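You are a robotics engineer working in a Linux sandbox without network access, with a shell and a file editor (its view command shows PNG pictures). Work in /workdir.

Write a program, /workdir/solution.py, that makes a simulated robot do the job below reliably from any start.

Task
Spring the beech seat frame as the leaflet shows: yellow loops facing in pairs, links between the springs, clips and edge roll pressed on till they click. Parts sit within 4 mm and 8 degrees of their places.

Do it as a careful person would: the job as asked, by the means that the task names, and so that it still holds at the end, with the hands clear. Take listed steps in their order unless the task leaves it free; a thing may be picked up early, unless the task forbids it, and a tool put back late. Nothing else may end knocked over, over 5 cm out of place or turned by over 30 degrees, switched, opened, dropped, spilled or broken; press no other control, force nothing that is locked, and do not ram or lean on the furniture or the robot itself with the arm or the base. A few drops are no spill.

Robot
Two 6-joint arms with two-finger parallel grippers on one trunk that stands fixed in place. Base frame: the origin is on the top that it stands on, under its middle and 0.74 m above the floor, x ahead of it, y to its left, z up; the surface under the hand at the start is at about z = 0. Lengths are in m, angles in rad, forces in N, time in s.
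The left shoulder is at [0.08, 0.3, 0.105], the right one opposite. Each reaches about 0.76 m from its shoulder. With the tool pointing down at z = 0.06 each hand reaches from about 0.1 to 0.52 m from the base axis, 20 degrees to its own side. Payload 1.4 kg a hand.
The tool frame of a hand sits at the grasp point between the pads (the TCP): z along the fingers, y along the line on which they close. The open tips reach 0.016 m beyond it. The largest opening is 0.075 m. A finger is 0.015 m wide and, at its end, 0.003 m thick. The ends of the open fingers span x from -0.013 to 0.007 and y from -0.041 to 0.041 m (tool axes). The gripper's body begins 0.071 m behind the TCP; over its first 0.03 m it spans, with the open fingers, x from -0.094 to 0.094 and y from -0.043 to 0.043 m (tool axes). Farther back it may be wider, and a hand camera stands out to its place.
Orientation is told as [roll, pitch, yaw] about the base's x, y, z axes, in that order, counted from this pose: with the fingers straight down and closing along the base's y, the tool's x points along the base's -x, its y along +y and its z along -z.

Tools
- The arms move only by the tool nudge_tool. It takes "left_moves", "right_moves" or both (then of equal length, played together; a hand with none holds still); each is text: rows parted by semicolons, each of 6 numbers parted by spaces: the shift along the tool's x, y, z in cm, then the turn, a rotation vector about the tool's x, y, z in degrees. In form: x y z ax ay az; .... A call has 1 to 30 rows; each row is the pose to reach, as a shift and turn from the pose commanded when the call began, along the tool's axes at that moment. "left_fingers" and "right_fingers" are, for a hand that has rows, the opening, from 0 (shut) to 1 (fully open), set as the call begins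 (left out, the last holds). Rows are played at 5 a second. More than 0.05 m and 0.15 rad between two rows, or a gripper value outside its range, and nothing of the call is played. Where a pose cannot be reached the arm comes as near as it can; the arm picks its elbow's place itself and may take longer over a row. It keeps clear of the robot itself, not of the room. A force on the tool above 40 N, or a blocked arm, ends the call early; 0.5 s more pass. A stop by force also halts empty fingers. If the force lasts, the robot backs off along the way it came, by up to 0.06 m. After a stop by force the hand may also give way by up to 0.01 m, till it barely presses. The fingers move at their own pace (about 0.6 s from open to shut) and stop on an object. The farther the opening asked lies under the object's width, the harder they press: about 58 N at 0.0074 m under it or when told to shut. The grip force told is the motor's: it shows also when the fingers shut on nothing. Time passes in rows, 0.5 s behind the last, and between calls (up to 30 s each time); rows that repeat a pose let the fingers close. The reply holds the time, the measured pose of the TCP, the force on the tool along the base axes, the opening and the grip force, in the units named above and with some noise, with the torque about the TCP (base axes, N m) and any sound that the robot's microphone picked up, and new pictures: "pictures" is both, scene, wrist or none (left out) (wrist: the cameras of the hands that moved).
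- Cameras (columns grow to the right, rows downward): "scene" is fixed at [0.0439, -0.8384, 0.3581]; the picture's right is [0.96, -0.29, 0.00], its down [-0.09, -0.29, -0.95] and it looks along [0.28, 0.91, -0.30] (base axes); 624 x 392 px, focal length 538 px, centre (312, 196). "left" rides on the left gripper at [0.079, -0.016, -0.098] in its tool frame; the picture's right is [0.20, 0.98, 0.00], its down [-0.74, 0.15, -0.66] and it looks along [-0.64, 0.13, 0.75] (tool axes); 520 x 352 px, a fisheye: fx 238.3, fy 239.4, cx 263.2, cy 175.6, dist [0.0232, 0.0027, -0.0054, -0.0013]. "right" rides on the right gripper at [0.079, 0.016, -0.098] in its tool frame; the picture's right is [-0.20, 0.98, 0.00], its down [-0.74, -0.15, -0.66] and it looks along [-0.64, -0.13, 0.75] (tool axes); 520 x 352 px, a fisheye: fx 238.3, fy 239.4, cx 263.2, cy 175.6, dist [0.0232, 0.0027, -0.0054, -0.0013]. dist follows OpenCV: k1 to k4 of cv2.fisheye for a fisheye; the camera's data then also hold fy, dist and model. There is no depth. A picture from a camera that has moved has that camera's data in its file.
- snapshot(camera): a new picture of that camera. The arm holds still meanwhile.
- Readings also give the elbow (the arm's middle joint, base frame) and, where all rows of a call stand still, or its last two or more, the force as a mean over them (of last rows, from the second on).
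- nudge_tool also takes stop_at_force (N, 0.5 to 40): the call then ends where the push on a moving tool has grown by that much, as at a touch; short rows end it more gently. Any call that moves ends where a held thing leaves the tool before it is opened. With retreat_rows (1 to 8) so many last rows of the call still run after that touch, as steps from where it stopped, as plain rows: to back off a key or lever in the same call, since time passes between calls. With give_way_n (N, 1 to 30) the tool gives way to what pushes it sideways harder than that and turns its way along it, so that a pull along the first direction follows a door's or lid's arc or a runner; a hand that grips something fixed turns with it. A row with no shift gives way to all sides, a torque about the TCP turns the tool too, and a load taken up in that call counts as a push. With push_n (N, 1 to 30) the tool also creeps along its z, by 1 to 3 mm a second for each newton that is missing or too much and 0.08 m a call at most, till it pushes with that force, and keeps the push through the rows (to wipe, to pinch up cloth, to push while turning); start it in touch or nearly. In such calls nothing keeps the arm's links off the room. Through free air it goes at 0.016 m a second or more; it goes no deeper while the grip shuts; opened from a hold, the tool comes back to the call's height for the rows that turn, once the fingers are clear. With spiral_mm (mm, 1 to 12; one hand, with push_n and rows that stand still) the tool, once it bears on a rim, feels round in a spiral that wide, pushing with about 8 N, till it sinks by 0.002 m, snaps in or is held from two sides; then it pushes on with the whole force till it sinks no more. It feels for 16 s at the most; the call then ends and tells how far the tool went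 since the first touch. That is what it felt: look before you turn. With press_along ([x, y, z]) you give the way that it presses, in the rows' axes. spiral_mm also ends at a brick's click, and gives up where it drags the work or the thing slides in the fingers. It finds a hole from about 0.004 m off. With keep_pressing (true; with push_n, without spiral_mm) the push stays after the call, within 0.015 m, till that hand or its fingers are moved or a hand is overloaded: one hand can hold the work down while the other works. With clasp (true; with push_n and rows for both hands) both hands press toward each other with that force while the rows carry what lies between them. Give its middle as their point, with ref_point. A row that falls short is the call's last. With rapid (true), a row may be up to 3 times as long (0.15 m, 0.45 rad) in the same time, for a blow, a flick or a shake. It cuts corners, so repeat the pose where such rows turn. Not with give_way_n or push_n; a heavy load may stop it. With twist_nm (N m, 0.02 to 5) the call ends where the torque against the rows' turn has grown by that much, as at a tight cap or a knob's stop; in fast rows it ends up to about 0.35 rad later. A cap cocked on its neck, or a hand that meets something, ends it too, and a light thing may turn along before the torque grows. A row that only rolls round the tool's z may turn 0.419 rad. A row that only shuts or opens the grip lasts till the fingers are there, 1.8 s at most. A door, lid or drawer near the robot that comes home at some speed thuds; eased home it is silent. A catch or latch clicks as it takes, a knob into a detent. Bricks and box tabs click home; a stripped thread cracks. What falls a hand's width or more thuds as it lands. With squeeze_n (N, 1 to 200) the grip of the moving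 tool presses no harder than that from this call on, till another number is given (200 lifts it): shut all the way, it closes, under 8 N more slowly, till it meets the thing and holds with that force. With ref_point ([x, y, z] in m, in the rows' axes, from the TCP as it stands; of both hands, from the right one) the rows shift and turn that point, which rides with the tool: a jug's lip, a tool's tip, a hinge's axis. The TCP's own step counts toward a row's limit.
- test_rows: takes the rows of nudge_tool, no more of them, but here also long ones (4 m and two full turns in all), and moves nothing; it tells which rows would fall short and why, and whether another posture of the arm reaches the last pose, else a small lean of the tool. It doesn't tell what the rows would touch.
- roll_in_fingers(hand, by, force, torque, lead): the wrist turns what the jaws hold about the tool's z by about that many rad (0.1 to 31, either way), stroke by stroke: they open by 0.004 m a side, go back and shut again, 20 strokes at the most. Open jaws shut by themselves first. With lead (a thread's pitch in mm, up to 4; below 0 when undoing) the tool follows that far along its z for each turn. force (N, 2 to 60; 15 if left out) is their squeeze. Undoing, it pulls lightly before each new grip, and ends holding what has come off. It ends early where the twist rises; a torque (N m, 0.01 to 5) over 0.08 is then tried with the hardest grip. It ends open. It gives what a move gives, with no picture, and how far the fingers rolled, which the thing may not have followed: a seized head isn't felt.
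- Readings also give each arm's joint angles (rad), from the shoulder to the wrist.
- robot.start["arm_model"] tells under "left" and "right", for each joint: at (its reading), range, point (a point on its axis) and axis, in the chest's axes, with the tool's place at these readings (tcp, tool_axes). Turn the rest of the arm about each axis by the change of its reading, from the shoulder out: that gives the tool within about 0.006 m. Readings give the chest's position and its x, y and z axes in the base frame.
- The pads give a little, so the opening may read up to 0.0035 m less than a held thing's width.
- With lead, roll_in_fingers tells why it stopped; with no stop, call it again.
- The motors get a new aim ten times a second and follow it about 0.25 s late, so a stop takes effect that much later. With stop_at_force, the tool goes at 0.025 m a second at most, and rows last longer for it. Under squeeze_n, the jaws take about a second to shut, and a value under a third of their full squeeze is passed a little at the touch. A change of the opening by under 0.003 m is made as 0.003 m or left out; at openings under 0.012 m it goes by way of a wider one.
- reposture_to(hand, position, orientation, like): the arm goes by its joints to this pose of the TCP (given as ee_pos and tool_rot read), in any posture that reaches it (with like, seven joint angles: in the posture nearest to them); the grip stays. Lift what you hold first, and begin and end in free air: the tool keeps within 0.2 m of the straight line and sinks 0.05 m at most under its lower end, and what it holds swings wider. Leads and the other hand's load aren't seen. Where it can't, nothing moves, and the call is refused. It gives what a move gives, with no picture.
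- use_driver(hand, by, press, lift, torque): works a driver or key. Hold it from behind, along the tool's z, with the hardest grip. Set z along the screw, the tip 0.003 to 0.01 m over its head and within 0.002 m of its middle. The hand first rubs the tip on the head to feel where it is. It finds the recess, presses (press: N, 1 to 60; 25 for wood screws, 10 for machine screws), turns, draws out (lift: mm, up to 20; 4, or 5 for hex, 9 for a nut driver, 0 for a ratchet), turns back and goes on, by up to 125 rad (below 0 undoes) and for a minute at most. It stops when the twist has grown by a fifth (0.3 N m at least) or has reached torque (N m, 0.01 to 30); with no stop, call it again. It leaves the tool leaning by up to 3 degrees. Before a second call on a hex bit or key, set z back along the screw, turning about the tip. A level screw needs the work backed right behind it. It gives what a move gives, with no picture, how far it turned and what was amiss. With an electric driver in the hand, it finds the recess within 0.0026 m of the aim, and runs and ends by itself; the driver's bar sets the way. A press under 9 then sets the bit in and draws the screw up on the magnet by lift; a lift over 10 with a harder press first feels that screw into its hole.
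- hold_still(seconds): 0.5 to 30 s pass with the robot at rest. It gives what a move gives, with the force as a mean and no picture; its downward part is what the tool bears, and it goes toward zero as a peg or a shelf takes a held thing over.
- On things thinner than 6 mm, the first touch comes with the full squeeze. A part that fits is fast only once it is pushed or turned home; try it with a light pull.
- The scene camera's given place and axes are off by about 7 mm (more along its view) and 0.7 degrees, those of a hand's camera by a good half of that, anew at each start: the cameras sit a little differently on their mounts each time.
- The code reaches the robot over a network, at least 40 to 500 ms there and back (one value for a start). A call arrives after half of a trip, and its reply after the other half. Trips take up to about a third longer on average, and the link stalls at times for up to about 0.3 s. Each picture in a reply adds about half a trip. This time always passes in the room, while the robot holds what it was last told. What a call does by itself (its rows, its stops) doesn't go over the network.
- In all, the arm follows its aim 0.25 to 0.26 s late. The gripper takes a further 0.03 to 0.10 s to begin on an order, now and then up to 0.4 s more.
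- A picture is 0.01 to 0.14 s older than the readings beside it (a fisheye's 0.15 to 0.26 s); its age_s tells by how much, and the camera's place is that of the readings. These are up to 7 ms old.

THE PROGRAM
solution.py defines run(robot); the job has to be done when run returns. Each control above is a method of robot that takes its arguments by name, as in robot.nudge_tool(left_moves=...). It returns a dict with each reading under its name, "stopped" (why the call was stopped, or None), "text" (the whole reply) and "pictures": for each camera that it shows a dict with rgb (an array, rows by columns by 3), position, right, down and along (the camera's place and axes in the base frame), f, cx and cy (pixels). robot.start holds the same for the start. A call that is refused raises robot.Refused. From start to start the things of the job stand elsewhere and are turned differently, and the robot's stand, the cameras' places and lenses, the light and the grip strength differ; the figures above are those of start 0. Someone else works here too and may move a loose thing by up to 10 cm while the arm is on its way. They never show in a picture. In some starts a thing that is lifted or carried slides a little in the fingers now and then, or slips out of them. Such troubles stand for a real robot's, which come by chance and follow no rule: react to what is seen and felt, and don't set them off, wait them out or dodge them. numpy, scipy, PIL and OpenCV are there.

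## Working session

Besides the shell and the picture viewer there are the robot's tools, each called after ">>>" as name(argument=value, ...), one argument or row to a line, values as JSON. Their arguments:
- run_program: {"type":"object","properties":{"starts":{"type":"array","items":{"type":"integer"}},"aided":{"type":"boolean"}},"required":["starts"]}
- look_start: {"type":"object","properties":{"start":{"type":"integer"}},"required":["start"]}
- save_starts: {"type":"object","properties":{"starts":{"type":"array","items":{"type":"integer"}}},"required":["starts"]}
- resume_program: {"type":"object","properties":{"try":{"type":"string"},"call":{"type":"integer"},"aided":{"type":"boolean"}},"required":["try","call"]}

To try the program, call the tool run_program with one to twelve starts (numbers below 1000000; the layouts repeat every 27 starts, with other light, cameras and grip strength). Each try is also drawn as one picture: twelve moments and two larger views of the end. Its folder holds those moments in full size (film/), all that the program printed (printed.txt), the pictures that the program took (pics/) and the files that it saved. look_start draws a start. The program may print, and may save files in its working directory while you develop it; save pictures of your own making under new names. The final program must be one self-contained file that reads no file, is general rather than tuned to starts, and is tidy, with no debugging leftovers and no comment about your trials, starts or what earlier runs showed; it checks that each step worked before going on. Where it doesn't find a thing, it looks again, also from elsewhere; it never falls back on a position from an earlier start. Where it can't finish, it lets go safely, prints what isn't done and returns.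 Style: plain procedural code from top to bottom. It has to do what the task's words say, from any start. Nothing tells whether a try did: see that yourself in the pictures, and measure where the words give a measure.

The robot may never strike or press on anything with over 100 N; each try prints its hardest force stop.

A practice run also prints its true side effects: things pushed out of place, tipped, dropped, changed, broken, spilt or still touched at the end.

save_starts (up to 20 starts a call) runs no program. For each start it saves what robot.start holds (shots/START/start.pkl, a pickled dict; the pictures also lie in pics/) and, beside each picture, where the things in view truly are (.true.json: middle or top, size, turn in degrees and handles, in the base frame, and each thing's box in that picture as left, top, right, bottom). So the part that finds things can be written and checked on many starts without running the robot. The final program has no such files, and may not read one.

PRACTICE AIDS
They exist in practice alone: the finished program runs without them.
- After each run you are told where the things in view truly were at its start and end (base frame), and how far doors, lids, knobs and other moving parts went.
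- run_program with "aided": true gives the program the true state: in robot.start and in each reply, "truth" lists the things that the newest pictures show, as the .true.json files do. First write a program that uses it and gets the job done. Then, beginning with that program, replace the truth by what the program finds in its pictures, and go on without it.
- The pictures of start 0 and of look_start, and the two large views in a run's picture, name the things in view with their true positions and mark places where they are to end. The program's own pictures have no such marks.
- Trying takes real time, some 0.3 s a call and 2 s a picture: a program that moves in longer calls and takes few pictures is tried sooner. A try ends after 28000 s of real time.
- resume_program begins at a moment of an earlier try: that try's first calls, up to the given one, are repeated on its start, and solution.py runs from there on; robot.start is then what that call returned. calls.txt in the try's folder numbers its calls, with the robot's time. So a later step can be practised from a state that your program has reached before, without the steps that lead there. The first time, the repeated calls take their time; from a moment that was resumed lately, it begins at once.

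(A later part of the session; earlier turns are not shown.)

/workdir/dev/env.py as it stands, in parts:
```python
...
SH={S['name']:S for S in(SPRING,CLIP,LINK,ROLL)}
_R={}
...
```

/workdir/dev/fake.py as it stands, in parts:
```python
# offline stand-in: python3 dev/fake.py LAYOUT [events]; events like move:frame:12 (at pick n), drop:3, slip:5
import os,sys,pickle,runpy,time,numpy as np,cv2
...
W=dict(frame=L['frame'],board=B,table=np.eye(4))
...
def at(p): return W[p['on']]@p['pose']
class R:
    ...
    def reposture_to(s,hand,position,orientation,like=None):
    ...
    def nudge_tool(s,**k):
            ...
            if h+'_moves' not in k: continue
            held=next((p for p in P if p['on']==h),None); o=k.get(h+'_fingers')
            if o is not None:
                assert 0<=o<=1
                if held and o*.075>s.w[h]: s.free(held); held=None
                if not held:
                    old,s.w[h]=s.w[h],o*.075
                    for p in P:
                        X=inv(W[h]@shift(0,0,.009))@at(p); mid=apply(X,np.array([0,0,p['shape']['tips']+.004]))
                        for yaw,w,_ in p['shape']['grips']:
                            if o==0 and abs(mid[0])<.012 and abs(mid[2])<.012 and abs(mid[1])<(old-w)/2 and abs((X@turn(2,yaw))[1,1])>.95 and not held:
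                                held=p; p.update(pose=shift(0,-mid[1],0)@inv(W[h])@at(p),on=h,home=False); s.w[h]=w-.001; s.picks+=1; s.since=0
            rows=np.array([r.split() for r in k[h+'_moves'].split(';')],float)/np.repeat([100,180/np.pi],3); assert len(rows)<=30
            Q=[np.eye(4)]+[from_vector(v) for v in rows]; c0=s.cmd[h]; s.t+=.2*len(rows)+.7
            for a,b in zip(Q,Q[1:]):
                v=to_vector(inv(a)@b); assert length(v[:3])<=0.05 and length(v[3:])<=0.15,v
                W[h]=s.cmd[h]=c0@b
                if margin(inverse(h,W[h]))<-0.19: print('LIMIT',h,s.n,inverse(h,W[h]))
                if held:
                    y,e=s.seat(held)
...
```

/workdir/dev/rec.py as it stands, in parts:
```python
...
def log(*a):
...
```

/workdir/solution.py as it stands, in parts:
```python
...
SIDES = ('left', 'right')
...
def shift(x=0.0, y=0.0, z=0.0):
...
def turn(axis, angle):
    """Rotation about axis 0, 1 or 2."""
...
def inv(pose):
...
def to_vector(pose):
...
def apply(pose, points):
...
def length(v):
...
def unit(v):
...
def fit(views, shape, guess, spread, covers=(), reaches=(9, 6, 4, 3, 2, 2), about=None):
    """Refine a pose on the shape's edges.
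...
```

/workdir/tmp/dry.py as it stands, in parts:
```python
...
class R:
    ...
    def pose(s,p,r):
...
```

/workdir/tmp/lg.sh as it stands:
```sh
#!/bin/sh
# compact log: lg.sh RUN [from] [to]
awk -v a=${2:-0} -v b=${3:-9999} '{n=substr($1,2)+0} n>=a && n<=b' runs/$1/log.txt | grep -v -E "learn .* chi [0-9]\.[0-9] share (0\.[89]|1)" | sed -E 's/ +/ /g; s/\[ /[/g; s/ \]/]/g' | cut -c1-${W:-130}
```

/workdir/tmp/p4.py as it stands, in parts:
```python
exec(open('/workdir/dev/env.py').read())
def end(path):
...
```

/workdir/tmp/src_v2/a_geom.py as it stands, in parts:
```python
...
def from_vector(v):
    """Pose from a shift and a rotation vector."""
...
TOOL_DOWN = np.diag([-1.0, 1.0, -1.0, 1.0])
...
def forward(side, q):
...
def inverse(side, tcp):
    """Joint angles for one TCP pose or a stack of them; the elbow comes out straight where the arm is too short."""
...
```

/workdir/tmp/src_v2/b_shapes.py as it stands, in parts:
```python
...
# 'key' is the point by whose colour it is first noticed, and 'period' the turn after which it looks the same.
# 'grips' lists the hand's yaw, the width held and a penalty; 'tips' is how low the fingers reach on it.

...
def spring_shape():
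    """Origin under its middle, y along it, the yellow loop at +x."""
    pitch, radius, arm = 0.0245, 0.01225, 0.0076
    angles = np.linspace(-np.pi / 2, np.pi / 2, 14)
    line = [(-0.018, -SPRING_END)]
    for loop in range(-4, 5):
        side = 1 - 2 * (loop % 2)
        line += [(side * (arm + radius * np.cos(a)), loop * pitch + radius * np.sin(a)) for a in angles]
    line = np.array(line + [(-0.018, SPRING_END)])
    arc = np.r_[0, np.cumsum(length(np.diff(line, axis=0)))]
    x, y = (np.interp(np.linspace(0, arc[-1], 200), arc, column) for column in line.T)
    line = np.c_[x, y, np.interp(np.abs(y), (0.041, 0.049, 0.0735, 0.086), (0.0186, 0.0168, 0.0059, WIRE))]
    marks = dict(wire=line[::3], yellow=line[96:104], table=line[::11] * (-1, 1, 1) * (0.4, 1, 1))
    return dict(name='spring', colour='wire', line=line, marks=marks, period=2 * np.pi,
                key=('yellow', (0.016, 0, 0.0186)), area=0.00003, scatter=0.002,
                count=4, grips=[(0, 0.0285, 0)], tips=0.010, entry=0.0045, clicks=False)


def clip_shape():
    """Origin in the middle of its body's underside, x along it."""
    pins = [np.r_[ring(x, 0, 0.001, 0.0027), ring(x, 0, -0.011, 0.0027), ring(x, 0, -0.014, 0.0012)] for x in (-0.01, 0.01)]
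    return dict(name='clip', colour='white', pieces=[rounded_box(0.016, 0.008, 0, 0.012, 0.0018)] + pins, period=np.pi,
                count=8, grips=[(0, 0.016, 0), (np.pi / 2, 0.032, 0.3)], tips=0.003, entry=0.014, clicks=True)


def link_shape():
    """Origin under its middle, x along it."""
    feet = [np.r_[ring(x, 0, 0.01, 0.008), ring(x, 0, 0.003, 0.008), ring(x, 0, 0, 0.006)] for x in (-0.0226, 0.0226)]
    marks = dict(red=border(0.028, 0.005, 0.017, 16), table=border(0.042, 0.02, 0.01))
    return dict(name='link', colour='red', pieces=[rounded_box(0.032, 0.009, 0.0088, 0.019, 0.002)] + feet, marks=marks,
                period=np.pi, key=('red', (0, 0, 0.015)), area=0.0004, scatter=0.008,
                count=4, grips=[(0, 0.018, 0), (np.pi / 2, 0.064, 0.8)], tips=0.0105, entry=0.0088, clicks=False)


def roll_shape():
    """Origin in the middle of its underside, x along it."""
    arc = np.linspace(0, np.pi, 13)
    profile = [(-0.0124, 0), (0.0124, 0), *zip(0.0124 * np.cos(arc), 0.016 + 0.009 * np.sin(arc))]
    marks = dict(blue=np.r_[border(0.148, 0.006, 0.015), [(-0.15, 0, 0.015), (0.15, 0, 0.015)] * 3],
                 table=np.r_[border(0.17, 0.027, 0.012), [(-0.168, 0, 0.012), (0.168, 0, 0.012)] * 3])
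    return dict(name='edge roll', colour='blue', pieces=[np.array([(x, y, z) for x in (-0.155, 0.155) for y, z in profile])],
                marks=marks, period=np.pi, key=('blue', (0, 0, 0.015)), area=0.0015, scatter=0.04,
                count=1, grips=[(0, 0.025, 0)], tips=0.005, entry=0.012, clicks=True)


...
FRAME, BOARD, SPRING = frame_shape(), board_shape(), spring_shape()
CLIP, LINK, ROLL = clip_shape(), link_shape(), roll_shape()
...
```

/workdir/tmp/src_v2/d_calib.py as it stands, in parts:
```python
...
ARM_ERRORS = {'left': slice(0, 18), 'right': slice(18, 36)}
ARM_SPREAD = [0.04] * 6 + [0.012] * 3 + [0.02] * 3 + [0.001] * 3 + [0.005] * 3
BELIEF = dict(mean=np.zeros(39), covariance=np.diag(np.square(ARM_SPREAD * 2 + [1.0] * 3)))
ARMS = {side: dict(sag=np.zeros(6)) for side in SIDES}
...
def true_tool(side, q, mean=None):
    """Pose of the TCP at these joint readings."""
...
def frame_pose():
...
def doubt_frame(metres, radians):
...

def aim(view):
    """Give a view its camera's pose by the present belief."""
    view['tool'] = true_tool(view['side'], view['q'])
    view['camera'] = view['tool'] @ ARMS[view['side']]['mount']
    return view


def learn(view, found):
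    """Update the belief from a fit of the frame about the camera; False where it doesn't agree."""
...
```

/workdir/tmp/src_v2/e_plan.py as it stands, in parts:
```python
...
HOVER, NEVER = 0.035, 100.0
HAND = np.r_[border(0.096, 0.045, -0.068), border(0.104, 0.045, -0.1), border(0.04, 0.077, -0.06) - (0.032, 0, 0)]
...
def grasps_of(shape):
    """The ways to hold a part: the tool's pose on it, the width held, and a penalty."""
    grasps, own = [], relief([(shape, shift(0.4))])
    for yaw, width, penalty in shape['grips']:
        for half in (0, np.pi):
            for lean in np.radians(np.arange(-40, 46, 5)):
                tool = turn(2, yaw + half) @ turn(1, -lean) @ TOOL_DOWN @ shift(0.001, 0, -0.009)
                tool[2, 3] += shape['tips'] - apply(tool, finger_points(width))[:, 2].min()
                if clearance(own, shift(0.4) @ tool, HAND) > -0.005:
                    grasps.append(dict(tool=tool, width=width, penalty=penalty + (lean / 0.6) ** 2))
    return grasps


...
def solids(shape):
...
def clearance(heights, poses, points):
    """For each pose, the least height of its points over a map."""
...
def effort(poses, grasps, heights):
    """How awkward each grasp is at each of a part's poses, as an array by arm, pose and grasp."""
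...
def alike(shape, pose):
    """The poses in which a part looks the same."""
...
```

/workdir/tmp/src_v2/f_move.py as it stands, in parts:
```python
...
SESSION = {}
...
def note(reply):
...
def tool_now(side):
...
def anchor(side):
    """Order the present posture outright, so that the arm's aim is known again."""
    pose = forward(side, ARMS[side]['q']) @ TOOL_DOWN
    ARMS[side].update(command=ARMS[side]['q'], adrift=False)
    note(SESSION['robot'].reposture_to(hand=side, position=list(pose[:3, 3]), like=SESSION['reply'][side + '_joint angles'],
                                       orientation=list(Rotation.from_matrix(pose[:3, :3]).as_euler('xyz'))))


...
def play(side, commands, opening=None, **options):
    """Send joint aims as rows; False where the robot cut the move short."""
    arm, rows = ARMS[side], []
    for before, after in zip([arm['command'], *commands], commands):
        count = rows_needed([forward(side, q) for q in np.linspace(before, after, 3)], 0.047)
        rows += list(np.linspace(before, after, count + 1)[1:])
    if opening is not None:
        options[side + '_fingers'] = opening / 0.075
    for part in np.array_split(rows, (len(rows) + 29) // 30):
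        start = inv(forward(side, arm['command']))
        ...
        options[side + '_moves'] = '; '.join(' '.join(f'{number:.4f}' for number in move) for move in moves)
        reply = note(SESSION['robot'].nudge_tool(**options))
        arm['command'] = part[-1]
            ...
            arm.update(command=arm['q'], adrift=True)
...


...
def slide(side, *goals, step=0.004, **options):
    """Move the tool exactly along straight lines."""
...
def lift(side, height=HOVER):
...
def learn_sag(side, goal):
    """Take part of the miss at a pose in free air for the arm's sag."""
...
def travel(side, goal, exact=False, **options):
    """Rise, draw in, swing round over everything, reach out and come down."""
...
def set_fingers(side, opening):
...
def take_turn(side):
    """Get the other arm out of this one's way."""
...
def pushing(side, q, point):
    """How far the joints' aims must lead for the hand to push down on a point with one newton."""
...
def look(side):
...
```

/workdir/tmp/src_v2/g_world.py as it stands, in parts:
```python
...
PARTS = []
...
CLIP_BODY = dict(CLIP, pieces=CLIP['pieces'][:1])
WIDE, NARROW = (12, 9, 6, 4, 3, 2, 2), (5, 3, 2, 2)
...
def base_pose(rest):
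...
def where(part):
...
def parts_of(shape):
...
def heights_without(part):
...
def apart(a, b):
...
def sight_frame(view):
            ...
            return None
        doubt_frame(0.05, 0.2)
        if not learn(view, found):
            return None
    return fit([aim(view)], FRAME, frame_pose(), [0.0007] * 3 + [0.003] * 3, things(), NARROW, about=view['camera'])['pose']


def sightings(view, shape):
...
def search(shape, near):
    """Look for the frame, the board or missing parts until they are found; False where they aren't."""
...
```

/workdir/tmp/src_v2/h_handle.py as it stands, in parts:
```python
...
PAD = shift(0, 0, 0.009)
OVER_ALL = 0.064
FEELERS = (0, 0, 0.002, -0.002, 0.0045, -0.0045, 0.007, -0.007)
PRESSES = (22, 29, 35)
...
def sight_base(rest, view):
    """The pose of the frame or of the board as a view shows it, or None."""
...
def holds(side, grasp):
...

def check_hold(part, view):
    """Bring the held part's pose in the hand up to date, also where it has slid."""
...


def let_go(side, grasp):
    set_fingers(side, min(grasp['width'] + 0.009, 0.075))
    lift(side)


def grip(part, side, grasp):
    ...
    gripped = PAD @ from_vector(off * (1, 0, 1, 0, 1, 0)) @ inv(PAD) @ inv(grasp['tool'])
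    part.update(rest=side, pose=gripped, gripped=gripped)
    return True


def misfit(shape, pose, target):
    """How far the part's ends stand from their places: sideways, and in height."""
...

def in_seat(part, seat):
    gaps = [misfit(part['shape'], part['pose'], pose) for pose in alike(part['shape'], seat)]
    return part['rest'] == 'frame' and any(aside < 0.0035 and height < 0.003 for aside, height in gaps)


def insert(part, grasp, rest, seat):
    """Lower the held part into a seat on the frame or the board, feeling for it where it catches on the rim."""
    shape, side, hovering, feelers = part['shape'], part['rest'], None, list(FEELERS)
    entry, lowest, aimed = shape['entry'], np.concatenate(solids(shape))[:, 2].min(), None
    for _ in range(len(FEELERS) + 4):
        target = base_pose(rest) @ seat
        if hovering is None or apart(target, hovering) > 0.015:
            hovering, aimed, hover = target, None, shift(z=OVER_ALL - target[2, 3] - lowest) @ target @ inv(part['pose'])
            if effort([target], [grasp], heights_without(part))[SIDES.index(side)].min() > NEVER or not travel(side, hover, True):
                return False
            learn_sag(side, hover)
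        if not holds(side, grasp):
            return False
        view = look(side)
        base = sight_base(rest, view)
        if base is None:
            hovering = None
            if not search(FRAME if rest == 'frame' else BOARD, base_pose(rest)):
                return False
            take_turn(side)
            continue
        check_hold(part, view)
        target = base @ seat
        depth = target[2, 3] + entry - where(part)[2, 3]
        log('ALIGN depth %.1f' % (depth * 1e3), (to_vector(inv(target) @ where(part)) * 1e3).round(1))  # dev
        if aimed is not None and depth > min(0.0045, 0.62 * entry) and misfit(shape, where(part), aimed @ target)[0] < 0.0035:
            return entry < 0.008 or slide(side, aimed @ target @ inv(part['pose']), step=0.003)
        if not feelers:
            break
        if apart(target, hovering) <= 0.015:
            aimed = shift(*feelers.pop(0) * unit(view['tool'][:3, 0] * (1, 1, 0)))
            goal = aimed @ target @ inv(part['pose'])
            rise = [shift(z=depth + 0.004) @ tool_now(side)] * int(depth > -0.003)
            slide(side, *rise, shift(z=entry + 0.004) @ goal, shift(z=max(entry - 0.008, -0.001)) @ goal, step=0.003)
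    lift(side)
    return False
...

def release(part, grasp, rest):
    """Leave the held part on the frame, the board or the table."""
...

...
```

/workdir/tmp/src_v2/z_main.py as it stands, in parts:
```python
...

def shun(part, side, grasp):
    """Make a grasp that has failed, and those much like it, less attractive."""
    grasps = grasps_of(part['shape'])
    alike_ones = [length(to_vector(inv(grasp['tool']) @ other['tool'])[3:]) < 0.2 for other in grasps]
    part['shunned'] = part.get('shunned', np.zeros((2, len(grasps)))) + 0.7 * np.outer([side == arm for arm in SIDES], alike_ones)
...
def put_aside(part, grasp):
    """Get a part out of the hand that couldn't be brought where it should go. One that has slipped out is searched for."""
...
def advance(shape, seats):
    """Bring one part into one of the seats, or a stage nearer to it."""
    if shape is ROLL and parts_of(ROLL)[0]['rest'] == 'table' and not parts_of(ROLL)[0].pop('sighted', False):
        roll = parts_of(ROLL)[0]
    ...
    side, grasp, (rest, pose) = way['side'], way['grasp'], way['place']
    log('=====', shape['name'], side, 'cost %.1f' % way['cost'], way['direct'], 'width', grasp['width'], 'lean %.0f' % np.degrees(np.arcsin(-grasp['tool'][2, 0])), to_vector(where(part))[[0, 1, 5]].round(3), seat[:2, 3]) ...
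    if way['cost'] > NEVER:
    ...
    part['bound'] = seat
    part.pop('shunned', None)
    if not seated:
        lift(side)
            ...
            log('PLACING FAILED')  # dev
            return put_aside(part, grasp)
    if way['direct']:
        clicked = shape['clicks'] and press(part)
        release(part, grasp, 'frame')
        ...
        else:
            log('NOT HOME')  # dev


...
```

View /workdir/tmp/m.png

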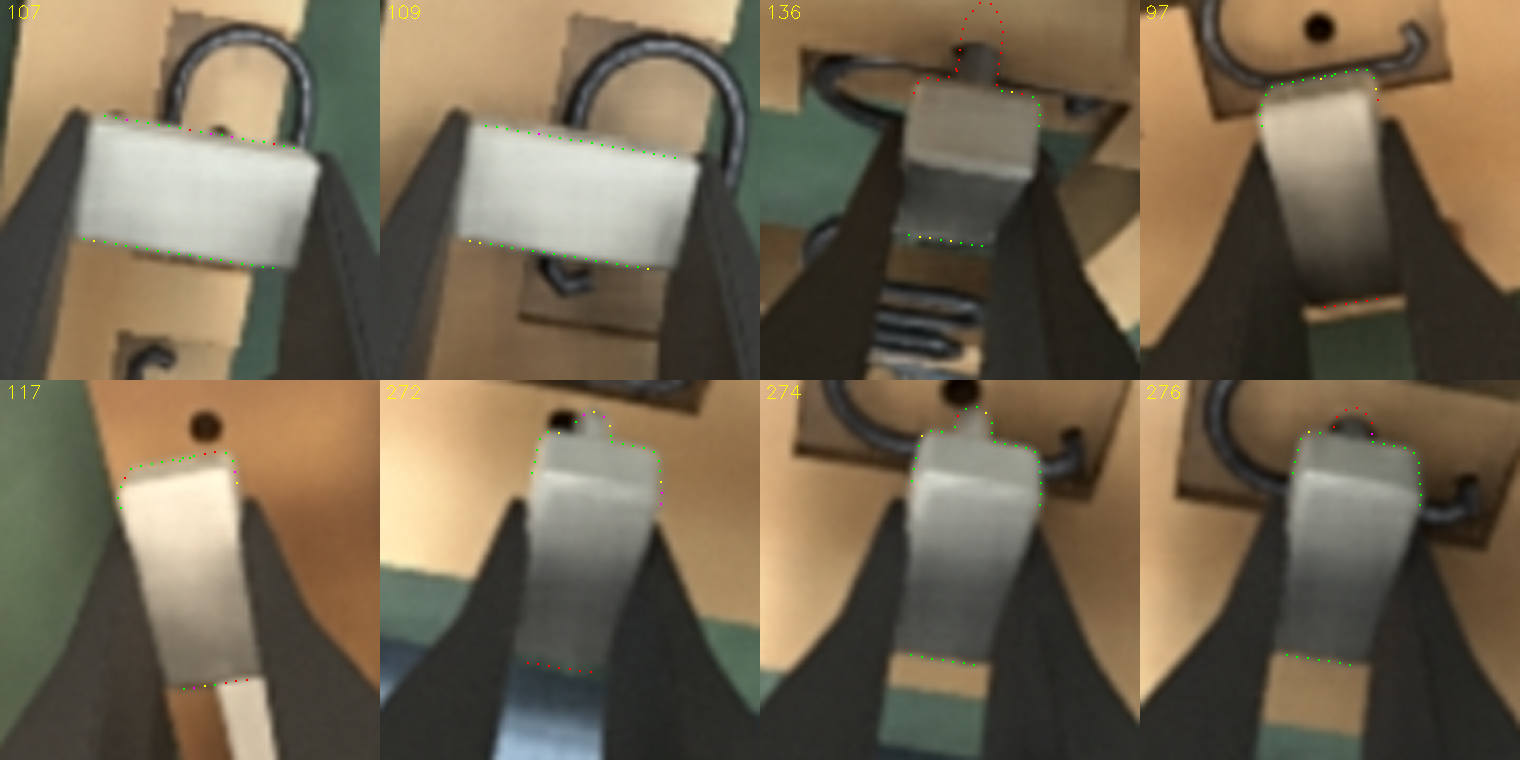

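```bash
cd /workdir; python3 - <<'E'
import re
def sub(f,a,b,n=1):
    s=open(f).read(); assert s.count(a)>=1,(f,a); open(f,'w').write(s.replace(a,b) if n==0 else s.replace(a,b,n))
B='src/b_shapes.py'
sub(B,"# 'grips' lists the hand's yaw, the width held and a penalty;","# 'grips' lists the hand's level pose on it, the width held and a penalty;")
sub(B,"grips=[(0, 0.0285, 0)], tips=0.010","grips=[(shift(0, y), 0.0285, 40 * abs(y)) for y in (0, -pitch, pitch)], tips=0.010")
sub(B,"grips=[(0, 0.016, 0), (np.pi / 2, 0.032, 0.3)]","grips=[(shift(), 0.016, 0), (turn(2, np.pi / 2), 0.032, 0.3)]")
sub(B,"grips=[(0, 0.018, 0), (np.pi / 2, 0.064, 0.8)]","grips=[(shift(), 0.018, 0), (turn(2, np.pi / 2), 0.064, 0.8)]")
sub(B,"grips=[(0, 0.025, 0)]","grips=[(shift(x), 0.025, 80 * abs(x)) for x in (0, -0.035, 0.035, -0.07, 0.07, -0.11, 0.11)]")
P='src/e_plan.py'
sub(P,"for yaw, width, penalty in shape['grips']:","for place, width, penalty in shape['grips']:")
sub(P,"tool = turn(2, yaw + half) @","tool = place @ turn(2, half) @")
sub('dev/fake.py',"""X=inv(W[h]@shift(0,0,.009))@at(p); mid=apply(X,np.array([0,0,p['shape']['tips']+.004]))
                        for yaw,w,_ in p['shape']['grips']:
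""","""X=inv(W[h]@shift(0,0,.009))@at(p)
                        for G,w,_ in p['shape']['grips']:
                            mid=apply(X@G,np.array([0,0,p['shape']['tips']+.004]))
""")
sub('dev/fake.py',"abs((X@turn(2,yaw))[1,1])","abs((X@G)[1,1])")
M='src/f_move.py'
sub(M,'''    ARMS[side].update(command=ARMS[side]['q'], adrift=False)
    note(SESSION['robot'].reposture_to(hand=side, position=list(pose[:3, 3]), like=SESSION['reply'][side + '_joint angles'],
                                       orientation=list(Rotation.from_matrix(pose[:3, :3]).as_euler('xyz'))))
''','''    try:
        reply = SESSION['robot'].reposture_to(hand=side, position=list(pose[:3, 3]), like=SESSION['reply'][side + '_joint angles'],
                                              orientation=list(Rotation.from_matrix(pose[:3, :3]).as_euler('xyz')))
    except SESSION['robot'].Refused:
        return
    ARMS[side].update(command=ARMS[side]['q'], adrift=False)
    note(reply)
''')
C='src/d_calib.py'
sub(C,'''def aim(view):''','''def doubt_arm(side):
    BELIEF['covariance'][ARM_ERRORS[side], ARM_ERRORS[side]] += np.diag(np.square(ARM_SPREAD)) * 0.01


def aim(view):''')
G='src/g_world.py'
sub(G,'''        doubt_frame(0.05, 0.2)
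        if not learn(view, found):
            return None
''','''        doubt_frame(0.05, 0.2)
        if not learn(view, found):
            doubt_arm(view['side'])
            if not learn(view, found):
                return None
''')
H='src/h_handle.py'
s=open(H).read()
a=s.index('def check_hold'); b=s.index('def let_go')
s=s[:a]+'''def check_hold(part, view, sunk=False):
    """Bring the held part's pose in the hand up to date, also where it has slid. A clip's pins don't show once they have sunk."""
    shape, tool = CLIP_BODY if sunk and part['shape'] is CLIP else part['shape'], view['tool']
    tilt = 0.05 if shape is SPRING else 0.008
    firm = fit([view], shape, tool @ part['gripped'], (0.0015, 0.0005, 0.0007, tilt, 0.02, 0.008), reaches=NARROW, about=tool @ PAD)
    slid = fit([view], shape, tool @ part['gripped'], (0.004, 0.0007, 0.004, 2 * tilt, 0.1, 0.015), reaches=(16, *WIDE), about=tool @ PAD)
    log('held', *[(round(float(f['share']), 2), int(f['seen']), (to_vector(inv(tool @ PAD) @ f['pose'] @ inv(part['gripped']) @ PAD) * 1e3).round(1).tolist()) for f in (firm, slid)][:1 + (slid['share'] > firm['share'] + 0.1)])  # dev
    if slid['share'] > max(firm['share'] + 0.2, 0.55) and slid['seen'] > firm['seen'] + 14:
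        log('SLID')  # dev
        part['pose'] = part['gripped'] = inv(tool) @ slid['pose']
    elif firm['share'] > 0.4:
        part['pose'] = inv(tool) @ firm['pose']


'''+s[b:]
a=s.index('def in_seat'); b=s.index('def release')
s=s[:a]+'''def in_seat(part, seat):
    """Whether a part lies in a seat; one that has pins or holes can only lie there or far off."""
    gaps = [misfit(part['shape'], part['pose'], pose) for pose in alike(part['shape'], seat)]
    return part['rest'] == 'frame' and min(max(gap) for gap in gaps) < (0.006 if part['shape']['clicks'] else 0.003)


def insert(part, grasp, rest, seat):
    """Lower the held part into a seat on the frame or the board. Where it catches on the rim, aim off by the miss and feel for it."""
    shape, side = part['shape'], part['rest']
    entry, lowest = shape['entry'], np.concatenate(solids(shape))[:, 2].min()
    feelers, hovering = list(FEELERS if shape is ROLL else FEELERS[:6]), None
    for _ in range(len(feelers) + 4):
        target = base_pose(rest) @ seat
        if hovering is None or apart(target, hovering) > 0.015:
            hovering, aimed, lead = target, None, np.zeros(2)
            hover = shift(z=OVER_ALL - target[2, 3] - lowest) @ target @ inv(part['pose'])
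            if effort([target], [grasp], heights_without(part))[SIDES.index(side)].min() > NEVER or not travel(side, hover, True):
                return False
            learn_sag(side, hover)
        if not holds(side, grasp):
            return False
        view = look(side)
        base = sight_base(rest, view)
        if base is None:
            hovering = None
            if not search(FRAME if rest == 'frame' else BOARD, base_pose(rest)):
                return False
            take_turn(side)
            continue
        target = base @ seat
        check_hold(part, view, where(part)[2, 3] < target[2, 3] + entry - 0.002)
        depth = target[2, 3] + entry - where(part)[2, 3]
        log('ALIGN depth %.1f' % (depth * 1e3), (to_vector(inv(target) @ where(part)) * 1e3).round(1), (lead * 1e3).round(1))  # dev
        if aimed is not None:
            goal = min((target, aimed @ target), key=lambda pose: misfit(shape, where(part), pose)[0])
            if depth > min(0.004, 0.62 * entry) and misfit(shape, where(part), goal)[0] < 0.0035:
                return entry < 0.008 or slide(side, goal @ inv(part['pose']), step=0.003)
            lead = np.clip(lead + 0.6 * (aimed @ target - where(part))[:2, 3], -0.004, 0.004)
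        if not feelers:
            break
        if apart(target, hovering) <= 0.015:
            aimed = shift(*feelers.pop(0) * unit(view['tool'][:3, 0] * (1, 1, 0)))
            goal = shift(*lead) @ aimed @ target @ inv(part['pose'])
            rise = [shift(z=depth + 0.004) @ tool_now(side)] * int(depth > -0.003)
            slide(side, *rise, shift(z=entry + 0.004) @ goal, shift(z=max(entry - 0.008, -0.001)) @ goal, step=0.003)
    lift(side)
    return False


def press(side):
    """Push the held part straight down, ever harder until it clicks, and ease off again; False where it doesn't click."""
    start, lead, force = ARMS[side]['command'], pushing(side, ARMS[side]['q'], (tool_now(side) @ PAD)[:3, 3]), 0
    for harder in PRESSES:
        if 'snap' in SESSION['heard']:
            break
        if not play(side, start + np.outer([*np.arange(harder, force, -4)[::-1], harder, harder], lead)):
            anchor(side)
            return 'snap' in SESSION['heard']
        log('PRESS', harder, SESSION['reply'].get(side + '_mean force'), 'z', round(tool_now(side)[2, 3] * 1e3, 1))  # dev
        force = harder
    play(side, start + np.outer((0.6 * force, 0.3 * force, 0), lead))
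    return 'snap' in SESSION['heard']


'''+s[b:]
s=s.replace("FEELERS = (0, 0, 0.002,","FEELERS = (0, 0, 0, 0, 0.002,")
s=s.replace('''    set_fingers(side, min(grasp['width'] + 0.009, 0.075))
    lift(side)
''','''    set_fingers(side, min(grasp['width'] + 0.009, 0.075))
    lift(side)
    ARMS[side]['adrift'] = True
''')
s=s.replace('''    part.update(rest=side, pose=gripped, gripped=gripped)
''','''    part.update(rest=side, pose=gripped, gripped=gripped)
    SESSION['heard'] = ''
''')
open(H,'w').write(s)
Z='src/z_main.py'
sub(Z,"alike_ones = [length(to_vector(inv(grasp['tool']) @ other['tool'])[3:]) < 0.2 for other in grasps]","alike_ones = [length(to_vector(inv(grasp['tool']) @ other['tool']) * (10, 10, 10, 1, 1, 1)) < 0.2 for other in grasps]")
sub(Z," and not parts_of(ROLL)[0].pop('sighted', False)","")
sub(Z,"    part.pop('shunned', None)\n","")
sub(Z,"            return put_aside(part, grasp)","            shun(part, side, grasp)\n            return put_aside(part, grasp)")
sub(Z,"shape['clicks'] and press(part)","shape['clicks'] and press(side)")
sub(Z,"            log('NOT HOME')  # dev","            log('NOT HOME')  # dev\n            shun(part, side, grasp)")
sub(Z,"'lean %.0f' % np.degrees(np.arcsin(-grasp['tool'][2, 0])),","'lean %.0f' % np.degrees(np.arcsin(-grasp['tool'][2, 0])), 'at', (grasp['tool'] @ PAD)[:2, 3].round(2),")
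E
cat build.sh; cat > build.sh <<'E'
#!/bin/sh
# dev build; arguments are extra dev snippets put before the recorder
cd /workdir; cat src/*.py "$@" dev/rec.py > solution.py; python3 -m py_compile solution.py
E
echo "STEPS[:] = STEPS[-1:]" > dev/onlyroll.py
./build.sh; (python3 dev/fake.py 6 | tail -3; grep -E "===== edge|PRESS|HOME" /tmp/fake/6/log.txt | tail -4) & (python3 dev/fake.py 7 | tail -3; grep "===== spring" /tmp/fake/7/log.txt); wait
```

```text
#!/bin/sh
# dev build: program + recorder
cd /workdir; cat src/*.py dev/rec.py > solution.py; python3 -c "import ast;ast.parse(open('solution.py').read())"
layout 6 in place 17 of 17; picks 19 calls 350 pics 82 sim 821 s, cpu 43 s
[178] PRESS 22 None z 8.7
[194] PRESS 22 None z 8.2
[210] PRESS 22 None z 8.6
[330] ===== edge roll right cost 11.9 True width 0.025 lean 20 at [ 0.07 -0.  ] [0.396 0.04  2.887] [ 0.    -0.146]
layout 7 in place 17 of 17; picks 20 calls 360 pics 84 sim 839 s, cpu 44 s
[36] ===== spring left cost 0.0 True width 0.0285 lean -0 at [-0.  0.] [0.21  0.587 0.083] [-0.093  0.   ]
[50] ===== spring left cost 0.0 True width 0.0285 lean -0 at [-0.  0.] [ 0.32   0.561 -0.353] [0.031 0.   ]
[64] ===== spring left cost 9.1 False width 0.0285 lean 45 at [-0.   -0.02] [0.602 0.648 0.224] [0.093 0.   ]
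[78] ===== spring left cost 0.0 True width 0.0285 lean -0 at [ 0. -0.] [0.106 0.573 2.764] [0.093 0.   ]
[93] ===== spring left cost 0.4 True width 0.0285 lean 15 at [-0.  0.] [0.434 0.59  0.029] [-0.031  0.   ]
```

```bash
cd /workdir; ./build.sh dev/onlyroll.py
```

```text
(no output)
```

>>> run_program(
  starts=[6,9,18],
)

```text
start 6: the program ran to its end; ended at 156 s after 60 calls; force stops 0; side effects: none; picture: runs/021_start6/film.png
truly, at the start (base frame, m): beech seat frame middle [0.286, 0.267, 0.022], turned -88.0 degrees; zigzag spring middle [0.167, 0.593, 0.01], turned 12.0 degrees; zigzag spring middle [0.268, 0.588, 0.01], turned 7.0 degrees; zigzag spring middle [0.36, 0.574, 0.01], turned 3.0 degrees; zigzag spring middle [0.444, 0.567, 0.01], turned -1.0 degrees; spring link middle [0.346, -0.059, 0.01], turned -113.0 degrees; spring link middle [0.336, -0.204, 0.01], turned -102.0 degrees; spring link middle [0.563, -0.067, 0.01], turned 40.0 degrees; spring link middle [0.44, -0.122, 0.01], turned -133.0 degrees; spring clip middle [0.19, -0.049, 0.019], turned -113.0 degrees; spring clip middle [0.172, -0.091, 0.019], turned -113.0 degrees; spring clip middle [0.154, -0.133, 0.019], turned -113.0 degrees; spring clip middle [0.136, -0.176, 0.019], turned -113.0 degrees; spring clip middle [0.242, -0.071, 0.019], turned -113.0 degrees; spring clip middle [0.223, -0.113, 0.019], turned -113.0 degrees; spring clip middle [0.205, -0.156, 0.019], turned -113.0 degrees
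truly, at the end (base frame, m): beech seat frame middle [0.286, 0.267, 0.022], turned -88.0 degrees; zigzag spring middle [0.167, 0.593, 0.01], turned 12.0 degrees; zigzag spring middle [0.268, 0.588, 0.01], turned 7.0 degrees; zigzag spring middle [0.36, 0.574, 0.01], turned 3.0 degrees; zigzag spring middle [0.444, 0.567, 0.01], turned -1.0 degrees; spring link middle [0.346, -0.059, 0.01], turned -113.0 degrees; spring link middle [0.336, -0.204, 0.01], turned -102.0 degrees; spring link middle [0.563, -0.067, 0.01], turned 40.0 degrees; spring link middle [0.44, -0.122, 0.01], turned -133.0 degrees; spring clip middle [0.19, -0.049, 0.019], turned -113.0 degrees; spring clip middle [0.172, -0.091, 0.019], turned -113.0 degrees; spring clip middle [0.154, -0.133, 0.019], turned -113.0 degrees; spring clip middle [0.136, -0.176, 0.019], turned -113.0 degrees; spring clip middle [0.223, -0.113, 0.019], turned -113.0 degrees; spring clip middle [0.205, -0.156, 0.019], turned -113.0 degrees; spring clip middle [0.187, -0.198, 0.019], turned -113.0 degrees

start 9: the program ran to its end; ended at 230 s after 89 calls; force stops 0; side effects: none; picture: runs/021_start9/film.png
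truly, at the start (base frame, m): beech seat frame middle [0.39, -0.184, 0.022], turned 95.0 degrees; zigzag spring middle [0.141, 0.053, 0.01], turned 24.0 degrees; zigzag spring middle [0.269, 0.174, 0.01], turned 0.0 degrees; zigzag spring middle [0.337, 0.129, 0.01], turned 0.0 degrees; zigzag spring middle [0.449, 0.168, 0.01], turned 16.0 degrees; spring link middle [0.402, -0.487, 0.01], turned -118.0 degrees; spring link middle [0.4, -0.632, 0.01], turned -80.0 degrees; spring link middle [0.479, -0.486, 0.01], turned -85.0 degrees; spring link middle [0.553, -0.509, 0.01], turned -60.0 degrees; spring clip middle [0.258, -0.515, 0.019], turned -117.0 degrees; spring clip middle [0.237, -0.556, 0.019], turned -117.0 degrees; spring clip middle [0.216, -0.597, 0.019], turned -117.0 degrees; spring clip middle [0.329, -0.499, 0.019], turned -117.0 degrees; spring clip middle [0.308, -0.54, 0.019], turned -117.0 degrees; spring clip middle [0.287, -0.581, 0.019], turned -117.0 degrees; spring clip middle [0.266, -0.622, 0.019], turned -117.0 degrees
truly, at the end (base frame, m): beech seat frame middle [0.419, -0.065, 0.022], turned 85.0 degrees; zigzag spring middle [0.141, 0.053, 0.01], turned 24.0 degrees; zigzag spring middle [0.273, 0.22, 0.01], turned 3.0 degrees; zigzag spring middle [0.347, 0.216, 0.01], turned 7.0 degrees; zigzag spring middle [0.453, 0.201, 0.01], turned 22.0 degrees; spring link middle [0.402, -0.487, 0.01], turned -118.0 degrees; spring link middle [0.4, -0.632, 0.01], turned -80.0 degrees; spring link middle [0.479, -0.486, 0.01], turned -85.0 degrees; spring link middle [0.553, -0.509, 0.01], turned -60.0 degrees; spring clip middle [0.279, -0.474, 0.019], turned -117.0 degrees; spring clip middle [0.258, -0.515, 0.019], turned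 -117.0 degrees; spring clip middle [0.237, -0.556, 0.019], turned -117.0 degrees; spring clip middle [0.216, -0.597, 0.019], turned -117.0 degrees; spring clip middle [0.329, -0.499, 0.019], turned -117.0 degrees; spring clip middle [0.308, -0.54, 0.019], turned -117.0 degrees; spring clip middle [0.287, -0.581, 0.019], turned -117.0 degrees

start 18: the program ran to its end; ended at 152 s after 58 calls; force stops 0; side effects: none; picture: runs/021_start18/film.png
truly, at the start (base frame, m): beech seat frame middle [0.336, 0.138, 0.022], turned -91.0 degrees; zigzag spring middle [0.269, 0.482, 0.01], turned -4.0 degrees; zigzag spring middle [0.349, 0.482, 0.01], turned 0.0 degrees; zigzag spring middle [0.433, 0.451, 0.01], turned 0.0 degrees; zigzag spring middle [0.507, 0.444, 0.01], turned -5.0 degrees; spring link middle [0.409, -0.17, 0.01], turned -76.0 degrees; spring link middle [0.567, -0.238, 0.01], turned -82.0 degrees; spring link middle [0.535, -0.105, 0.01], turned 72.0 degrees; spring link middle [0.437, -0.337, 0.01], turned -80.0 degrees; spring clip middle [0.193, -0.172, 0.019], turned -66.0 degrees; spring clip middle [0.212, -0.214, 0.019], turned -66.0 degrees; spring clip middle [0.231, -0.256, 0.019], turned -66.0 degrees; spring clip middle [0.25, -0.298, 0.019], turned -66.0 degrees; spring clip middle [0.245, -0.149, 0.019], turned -66.0 degrees; spring clip middle [0.263, -0.191, 0.019], turned -66.0 degrees; spring clip middle [0.282, -0.233, 0.019], turned -66.0 degrees
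truly, at the end (base frame, m): beech seat frame middle [0.336, 0.138, 0.022], turned -91.0 degrees; zigzag spring middle [0.433, 0.451, 0.01], turned 0.0 degrees; zigzag spring middle [0.507, 0.444, 0.01], turned -5.0 degrees; spring link middle [0.409, -0.17, 0.01], turned -76.0 degrees; spring link middle [0.567, -0.238, 0.01], turned -82.0 degrees; spring link middle [0.535, -0.105, 0.01], turned 72.0 degrees; spring link middle [0.437, -0.337, 0.01], turned -80.0 degrees; spring clip middle [0.193, -0.172, 0.019], turned -66.0 degrees; spring clip middle [0.212, -0.214, 0.019], turned -66.0 degrees; spring clip middle [0.231, -0.256, 0.019], turned -66.0 degrees; spring clip middle [0.25, -0.298, 0.019], turned -66.0 degrees; spring clip middle [0.245, -0.149, 0.019], turned -66.0 degrees; spring clip middle [0.263, -0.191, 0.019], turned -66.0 degrees; spring clip middle [0.282, -0.233, 0.019], turned -66.0 degrees; spring clip middle [0.301, -0.275, 0.019], turned -66.0 degrees; edge roll middle [0.2, 0.14, 0.045], turned -91.0 degrees
```

```bash
cd /workdir; W=170 tmp/lg.sh 021_start9 22 100; echo; W=150 tmp/lg.sh 021_start6 38 100
```

```text
[22] no frame 0.0 0
[22] no frame 0.0 0
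[22] learn left chi 5.9 share 0.75 269
[22] no frame 0.78 32
[22] no frame 0.0 0
[36] found spring [0.333 0.131 0.021] 0.94 0.98
[36] found spring [0.265 0.175 0.018] 0.93 0.98
[36] found spring [0.445 0.172 0.292] 0.9 0.99
[36] found spring [0.138 0.053 0.433] 0.94 0.89
[36] found link [0.483 -0.482 -1.478] 0.99 0.92
[36] found link [0.551 -0.5 -0.991] 0.83 0.88
[36] found link [0.408 -0.484 -2.049] 1.0 0.72
[36] found link [0.404 -0.628 1.816] 0.74 0.89
[36] found edge roll [0.4 -0.389 -3.095] 1.0 0.97
[36] found board [0.277 -0.547 -0.457]
[36] SEARCH edge roll [0.4001 -0.3893]
[39] found edge roll [0.4 -0.39 -3.095] 0.87 0.97
[39] ===== edge roll right cost 10.7 False width 0.025 lean -0 at [0. -0.] [0.4 -0.39 -3.095] [0. -0.146]
[41] track edge roll [(0.98, 209, 1)]
[43] GRIP edge roll right off [0.2 0.2 -0.6 -0.2 -2.2 1.] width 0.0251
[46] held (0.95, 105, [-0.0, 0.7, 0.8, 4.5, -12.7, -0.1])
[49] SEARCH edge roll [0.172 -0.4116]
[53] found edge roll [0.171 -0.412 -1.781] 1.0 1.0
[53] ===== edge roll right cost 8.1 True width 0.025 lean -30 at [0.04 -0.] [0.171 -0.412 -1.781] [0. -0.146]
[55] track edge roll [(0.94, 160, 1)]
[57] GRIP edge roll right off [0.1 0.9 0.6 -4. -1.8 -3.2] width 0.0251
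[61] learn right chi 15318.9 share 0.97 373
[61] learn right chi 13.0 share 0.97 373
[61] held (0.72, 64, [1.9, -0.0, -0.7, -9.4, 30.5, 0.0])
[61] ALIGN depth -15.7 [-98.1 21.3 27.8 -5.7 -22.5 172.6] [0. 0.]
[61] PLACING FAILED
[64] held (0.87, 77, [2.0, -0.0, -0.8, -6.2, 38.0, -7.0])
[67] SEARCH edge roll [0.1318 -0.442]
[71] found edge roll [0.133 -0.443 0.953] 1.0 0.99
[71] ===== edge roll right cost 2.3 True width 0.025 lean -30 at [0. -0.] [0.133 -0.443 0.953] [0. -0.146]
[73] track edge roll [(0.99, 173, 0)]
[75] GRIP edge roll right off [-0.1 0.1 -0.6 2.6 1.4 -1.8] width 0.0251
[79] held (0.7, 63, [1.3, 0.1, -0.5, -7.8, 23.3, 1.4])
[79] ALIGN depth -20.8 [-2.7 -2.2 32.8 -11.1 -18.8 -10.5] [0. 0.]
[81] held (0.88, 80, [1.2, 0.2, -0.5, -6.6, 19.7, -0.6])
[81] ALIGN depth 8.4 [0.1 0.3 3.6 6.3 -0.9 1.7] [0. 0.]
[83] TEXT ['heard: snap'] None
[83] PRESS 22 [-5.81, -0.86, 19.55] z 46.0

[41] found edge roll [0.374 0.015 -0.038] 0.85 0.92
[41] ===== edge roll right cost 11.9 True width 0.025 lean 20 at [-0.07 0.] [0.374 0.015 -0.038] [0. -0.146]
[44] track edge roll [(0.95, 177, 1)]
[46] GRIP edge roll right off [0.2 0.7 -1.5 -3.4 -3.2 0.2] width 0.025
[49] TEXT ['the left upper arm leant on something, up to 5 N'] None
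[50] learn right chi 22.6 share 0.83 316
[50] held (0.7, 98, [-0.7, 0.7, -0.3, -2.3, -9.4, 3.3]) (0.91, 123, [-3.9, 0.8, 0.6, -2.1, -5.8, 4.2])
[50] SLID
[50] ALIGN depth -15.8 [-1.1 3. 27.8 12. 13.9 -8.3] [0. 0.]
[52] held (0.92, 123, [0.0, -0.1, -0.0, 0.8, -4.9, 0.6])
[52] ALIGN depth 7.3 [-1.2 0.3 4.7 -2.4 -7.8 -1.3] [0. 0.]
[54] TEXT ["right hand out of reach, approached as far as the arm can: row 6 (row 6: the arm would meet the robot's body; short by 0.013 m and 0.052 r
```

View /workdir/runs/021_start9/film.png

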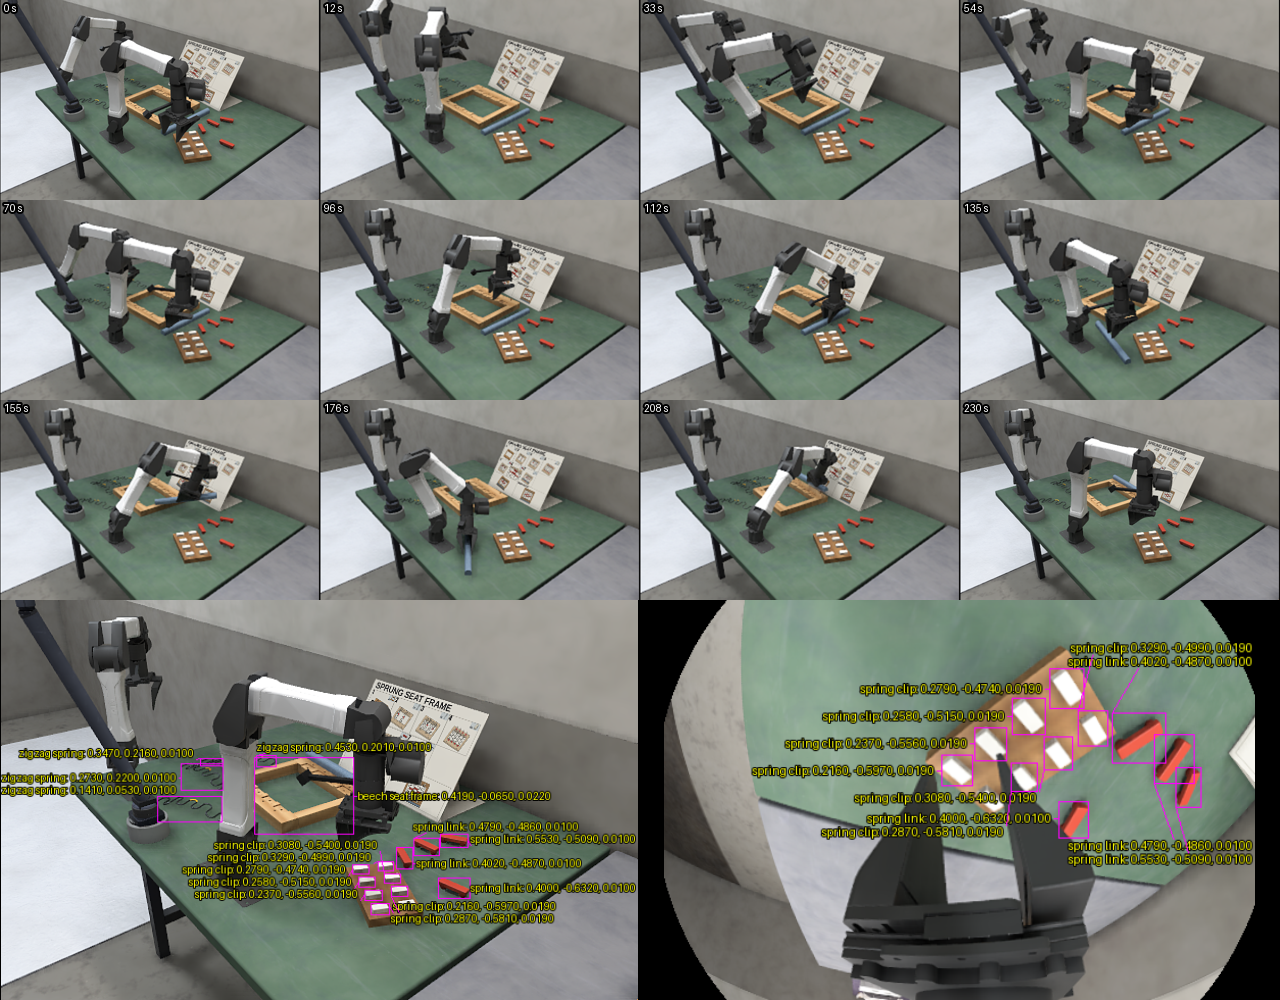

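```bash
cd /workdir; cat > tmp/r1.py <<'E'
exec(open('/workdir/dev/env.py').read())
log=lambda *a:None
r,a,b=sys.argv[1],int(sys.argv[2]),int(sys.argv[3])
v=at(r,a); side=v['side']; s,C,D=_R[r]; H=heights_without(min(PARTS,key=lambda p:apart(where(p),v['tool']))); a=v['call']; F0=frame_pose()
cmd=forward(side,ARMS[side]['command'])
nxt=[x for x in D['views'] if x[0]>=b][0][1][2]; held=[p for p in nxt if p['rest']==side]
for i in range(a+1,b+1):
    n,k,rep=C[i-1]
    if n=='reposture_to':
        cmd=shift(*k['position']); cmd[:3,:3]=Rotation.from_euler('xyz',k['orientation']).as_matrix(); cmd=cmd@TOOL_DOWN; print(i,'anchor')
    if n!='nudge_tool' or side+'_moves' not in k: continue
    rows=np.array([x.split() for x in k[side+'_moves'].split(';')],float)/np.repeat([100,180/np.pi],3); c0=cmd
    print('call',i,len(rows),'t',rep['time'],'F',rep[side+'_force'])
    for j,x in enumerate(rows):
        cmd=c0@from_vector(x); q=inverse(side,cmd); T=true_tool(side,q)
        if j%2==0 and len(rows)>6:
            o=''
            if held:
                P=np.concatenate(solids(SH[held[0]['shape']])); o='part low %.3f clear %.3f'%(apply(T@held[0]['pose'],P)[:,2].min(),clearance(H,T@held[0]['pose'],P))
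            print('   ',q,T[:3,3],'hand %.3f'%clearance(H,T,HAND),o)
E
python3 tmp/r1.py 021_start9 55 60 | tail -32; grep -E "^ *(5[5-9]|6[01])\b" runs/021_start9/calls.txt | cut -c1-100; ls runs/021_start9/film
```

```text
call 57 5 t 148.0 F [0.1, -0.2, -0.2]
call 58 7 t 149.9 F [-1.1, -0.9, -2.4]
    [-0.2  -0.38  2.74  0.82  2.07 -1.55] [ 0.17 -0.44  0.02] hand -0.128 part low -0.003 clear -0.003
    [-0.2  -0.41  2.71  0.89  2.07 -1.55] [ 0.17 -0.44  0.03] hand -0.117 part low 0.009 clear 0.009
    [-0.2  -0.44  2.67  0.95  2.07 -1.55] [ 0.17 -0.44  0.04] hand -0.105 part low 0.020 clear 0.020
    [-0.19 -0.43  2.63  1.    2.09 -1.53] [ 0.17 -0.44  0.05] hand 0.063 part low 0.032 clear 0.032
call 59 24 t 155.4 F [9.7, -3.0, 1.2]
    [-0.19 -0.46  2.55  1.12  2.09 -1.52] [ 0.17 -0.44  0.08] hand 0.087 part low 0.056 clear 0.056
    [-0.19 -0.49  2.38  1.33  2.09 -1.52] [ 0.17 -0.44  0.13] hand 0.135 part low 0.104 clear 0.104
    [-0.34 -0.38  2.32  1.19  2.09 -1.7 ] [ 0.19 -0.48  0.13] hand 0.128 part low 0.104 clear 0.104
    [-0.27 -0.13  2.13  1.3   2.08 -1.35] [ 0.22 -0.47  0.13] hand 0.104 part low 0.104 clear 0.077
    [-0.24  0.09  1.92  1.43  2.03 -1.05] [ 0.24 -0.46  0.13] hand 0.103 part low 0.104 clear 0.073
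    [-0.23  0.29  1.7   1.5   1.96 -0.79] [ 0.28 -0.44  0.12] hand 0.100 part low 0.092 clear 0.073
    [-0.23  0.45  1.48  1.5   1.86 -0.55] [ 0.32 -0.43  0.1 ] hand 0.093 part low 0.061 clear 0.061
    [-0.23  0.59  1.28  1.5   1.76 -0.34] [ 0.37 -0.42  0.09] hand 0.090 part low 0.031 clear 0.015
    [-0.23  0.7   1.11  1.5   1.64 -0.13] [ 0.41 -0.4   0.08] hand 0.093 part low 0.010 clear 0.010
    [-0.23  0.76  1.01  1.5   1.52  0.07] [ 0.43 -0.37  0.08] hand 0.100 part low 0.002 clear -0.030
    [-0.22  0.76  1.01  1.5   1.4   0.29] [ 0.44 -0.34  0.08] hand 0.108 part low 0.009 clear 0.009
    [-0.2   0.69  1.11  1.5   1.28  0.51] [ 0.43 -0.31  0.09] hand 0.109 part low 0.034 clear 0.034
call 60 24 t 160.8 F [-9.8, -0.3, -2.5]
    [-0.18  0.61  1.23  1.5   1.2   0.71] [ 0.42 -0.28  0.1 ] hand 0.108 part low 0.060 clear 0.060
    [-0.16  0.55  1.33  1.5   1.15  0.84] [ 0.4  -0.26  0.11] hand 0.104 part low 0.078 clear 0.078
    [-0.14  0.48  1.43  1.5   1.1   0.99] [ 0.38 -0.24  0.12] hand 0.104 part low 0.095 clear 0.095
    [-0.09  0.36  1.59  1.41  1.05  1.24] [ 0.37 -0.21  0.13] hand 0.104 part low 0.104 clear 0.104
    [-0.02  0.38  1.56  1.31  1.03  1.46] [ 0.4  -0.18  0.13] hand 0.114 part low 0.104 clear 0.104
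    [0.03 0.63 1.18 1.41 1.03 1.52] [ 0.46 -0.16  0.13] hand 0.104 part low 0.104 clear 0.073
    [0.06 0.89 0.73 1.5  1.03 1.55] [ 0.52 -0.14  0.13] hand 0.103 part low 0.105 clear 0.073
    [0.07 0.99 0.63 1.5  1.03 1.56] [ 0.54 -0.14  0.11] hand 0.082 part low 0.084 clear 0.052
    [0.08 0.99 0.74 1.49 1.04 1.58] [ 0.52 -0.13  0.08] hand 0.057 part low 0.053 clear 0.021
    [0.08 0.98 0.75 1.48 1.04 1.57] [ 0.52 -0.13  0.08] hand 0.059 part low 0.057 clear 0.025
    [0.08 0.97 0.75 1.48 1.04 1.57] [ 0.52 -0.14  0.08] hand 0.060 part low 0.059 clear 0.027
    [0.07 0.97 0.76 1.48 1.03 1.57] [ 0.52 -0.14  0.08] hand 0.062 part low 0.061 clear 0.029
55 142.1 s snapshot
56 146.2 s nudge_tool
57 148.0 s nudge_tool
58 149.9 s nudge_tool
59 155.4 s nudge_tool
60 160.8 s nudge_tool
61 160.8 s snapshot
00_0s.png
01_12s.png
02_33s.png
03_54s.png
04_70s.png
05_96s.png
06_112s.png
07_135s.png
08_155s.png
09_176s.png
10_208s.png
11_230s.png
```

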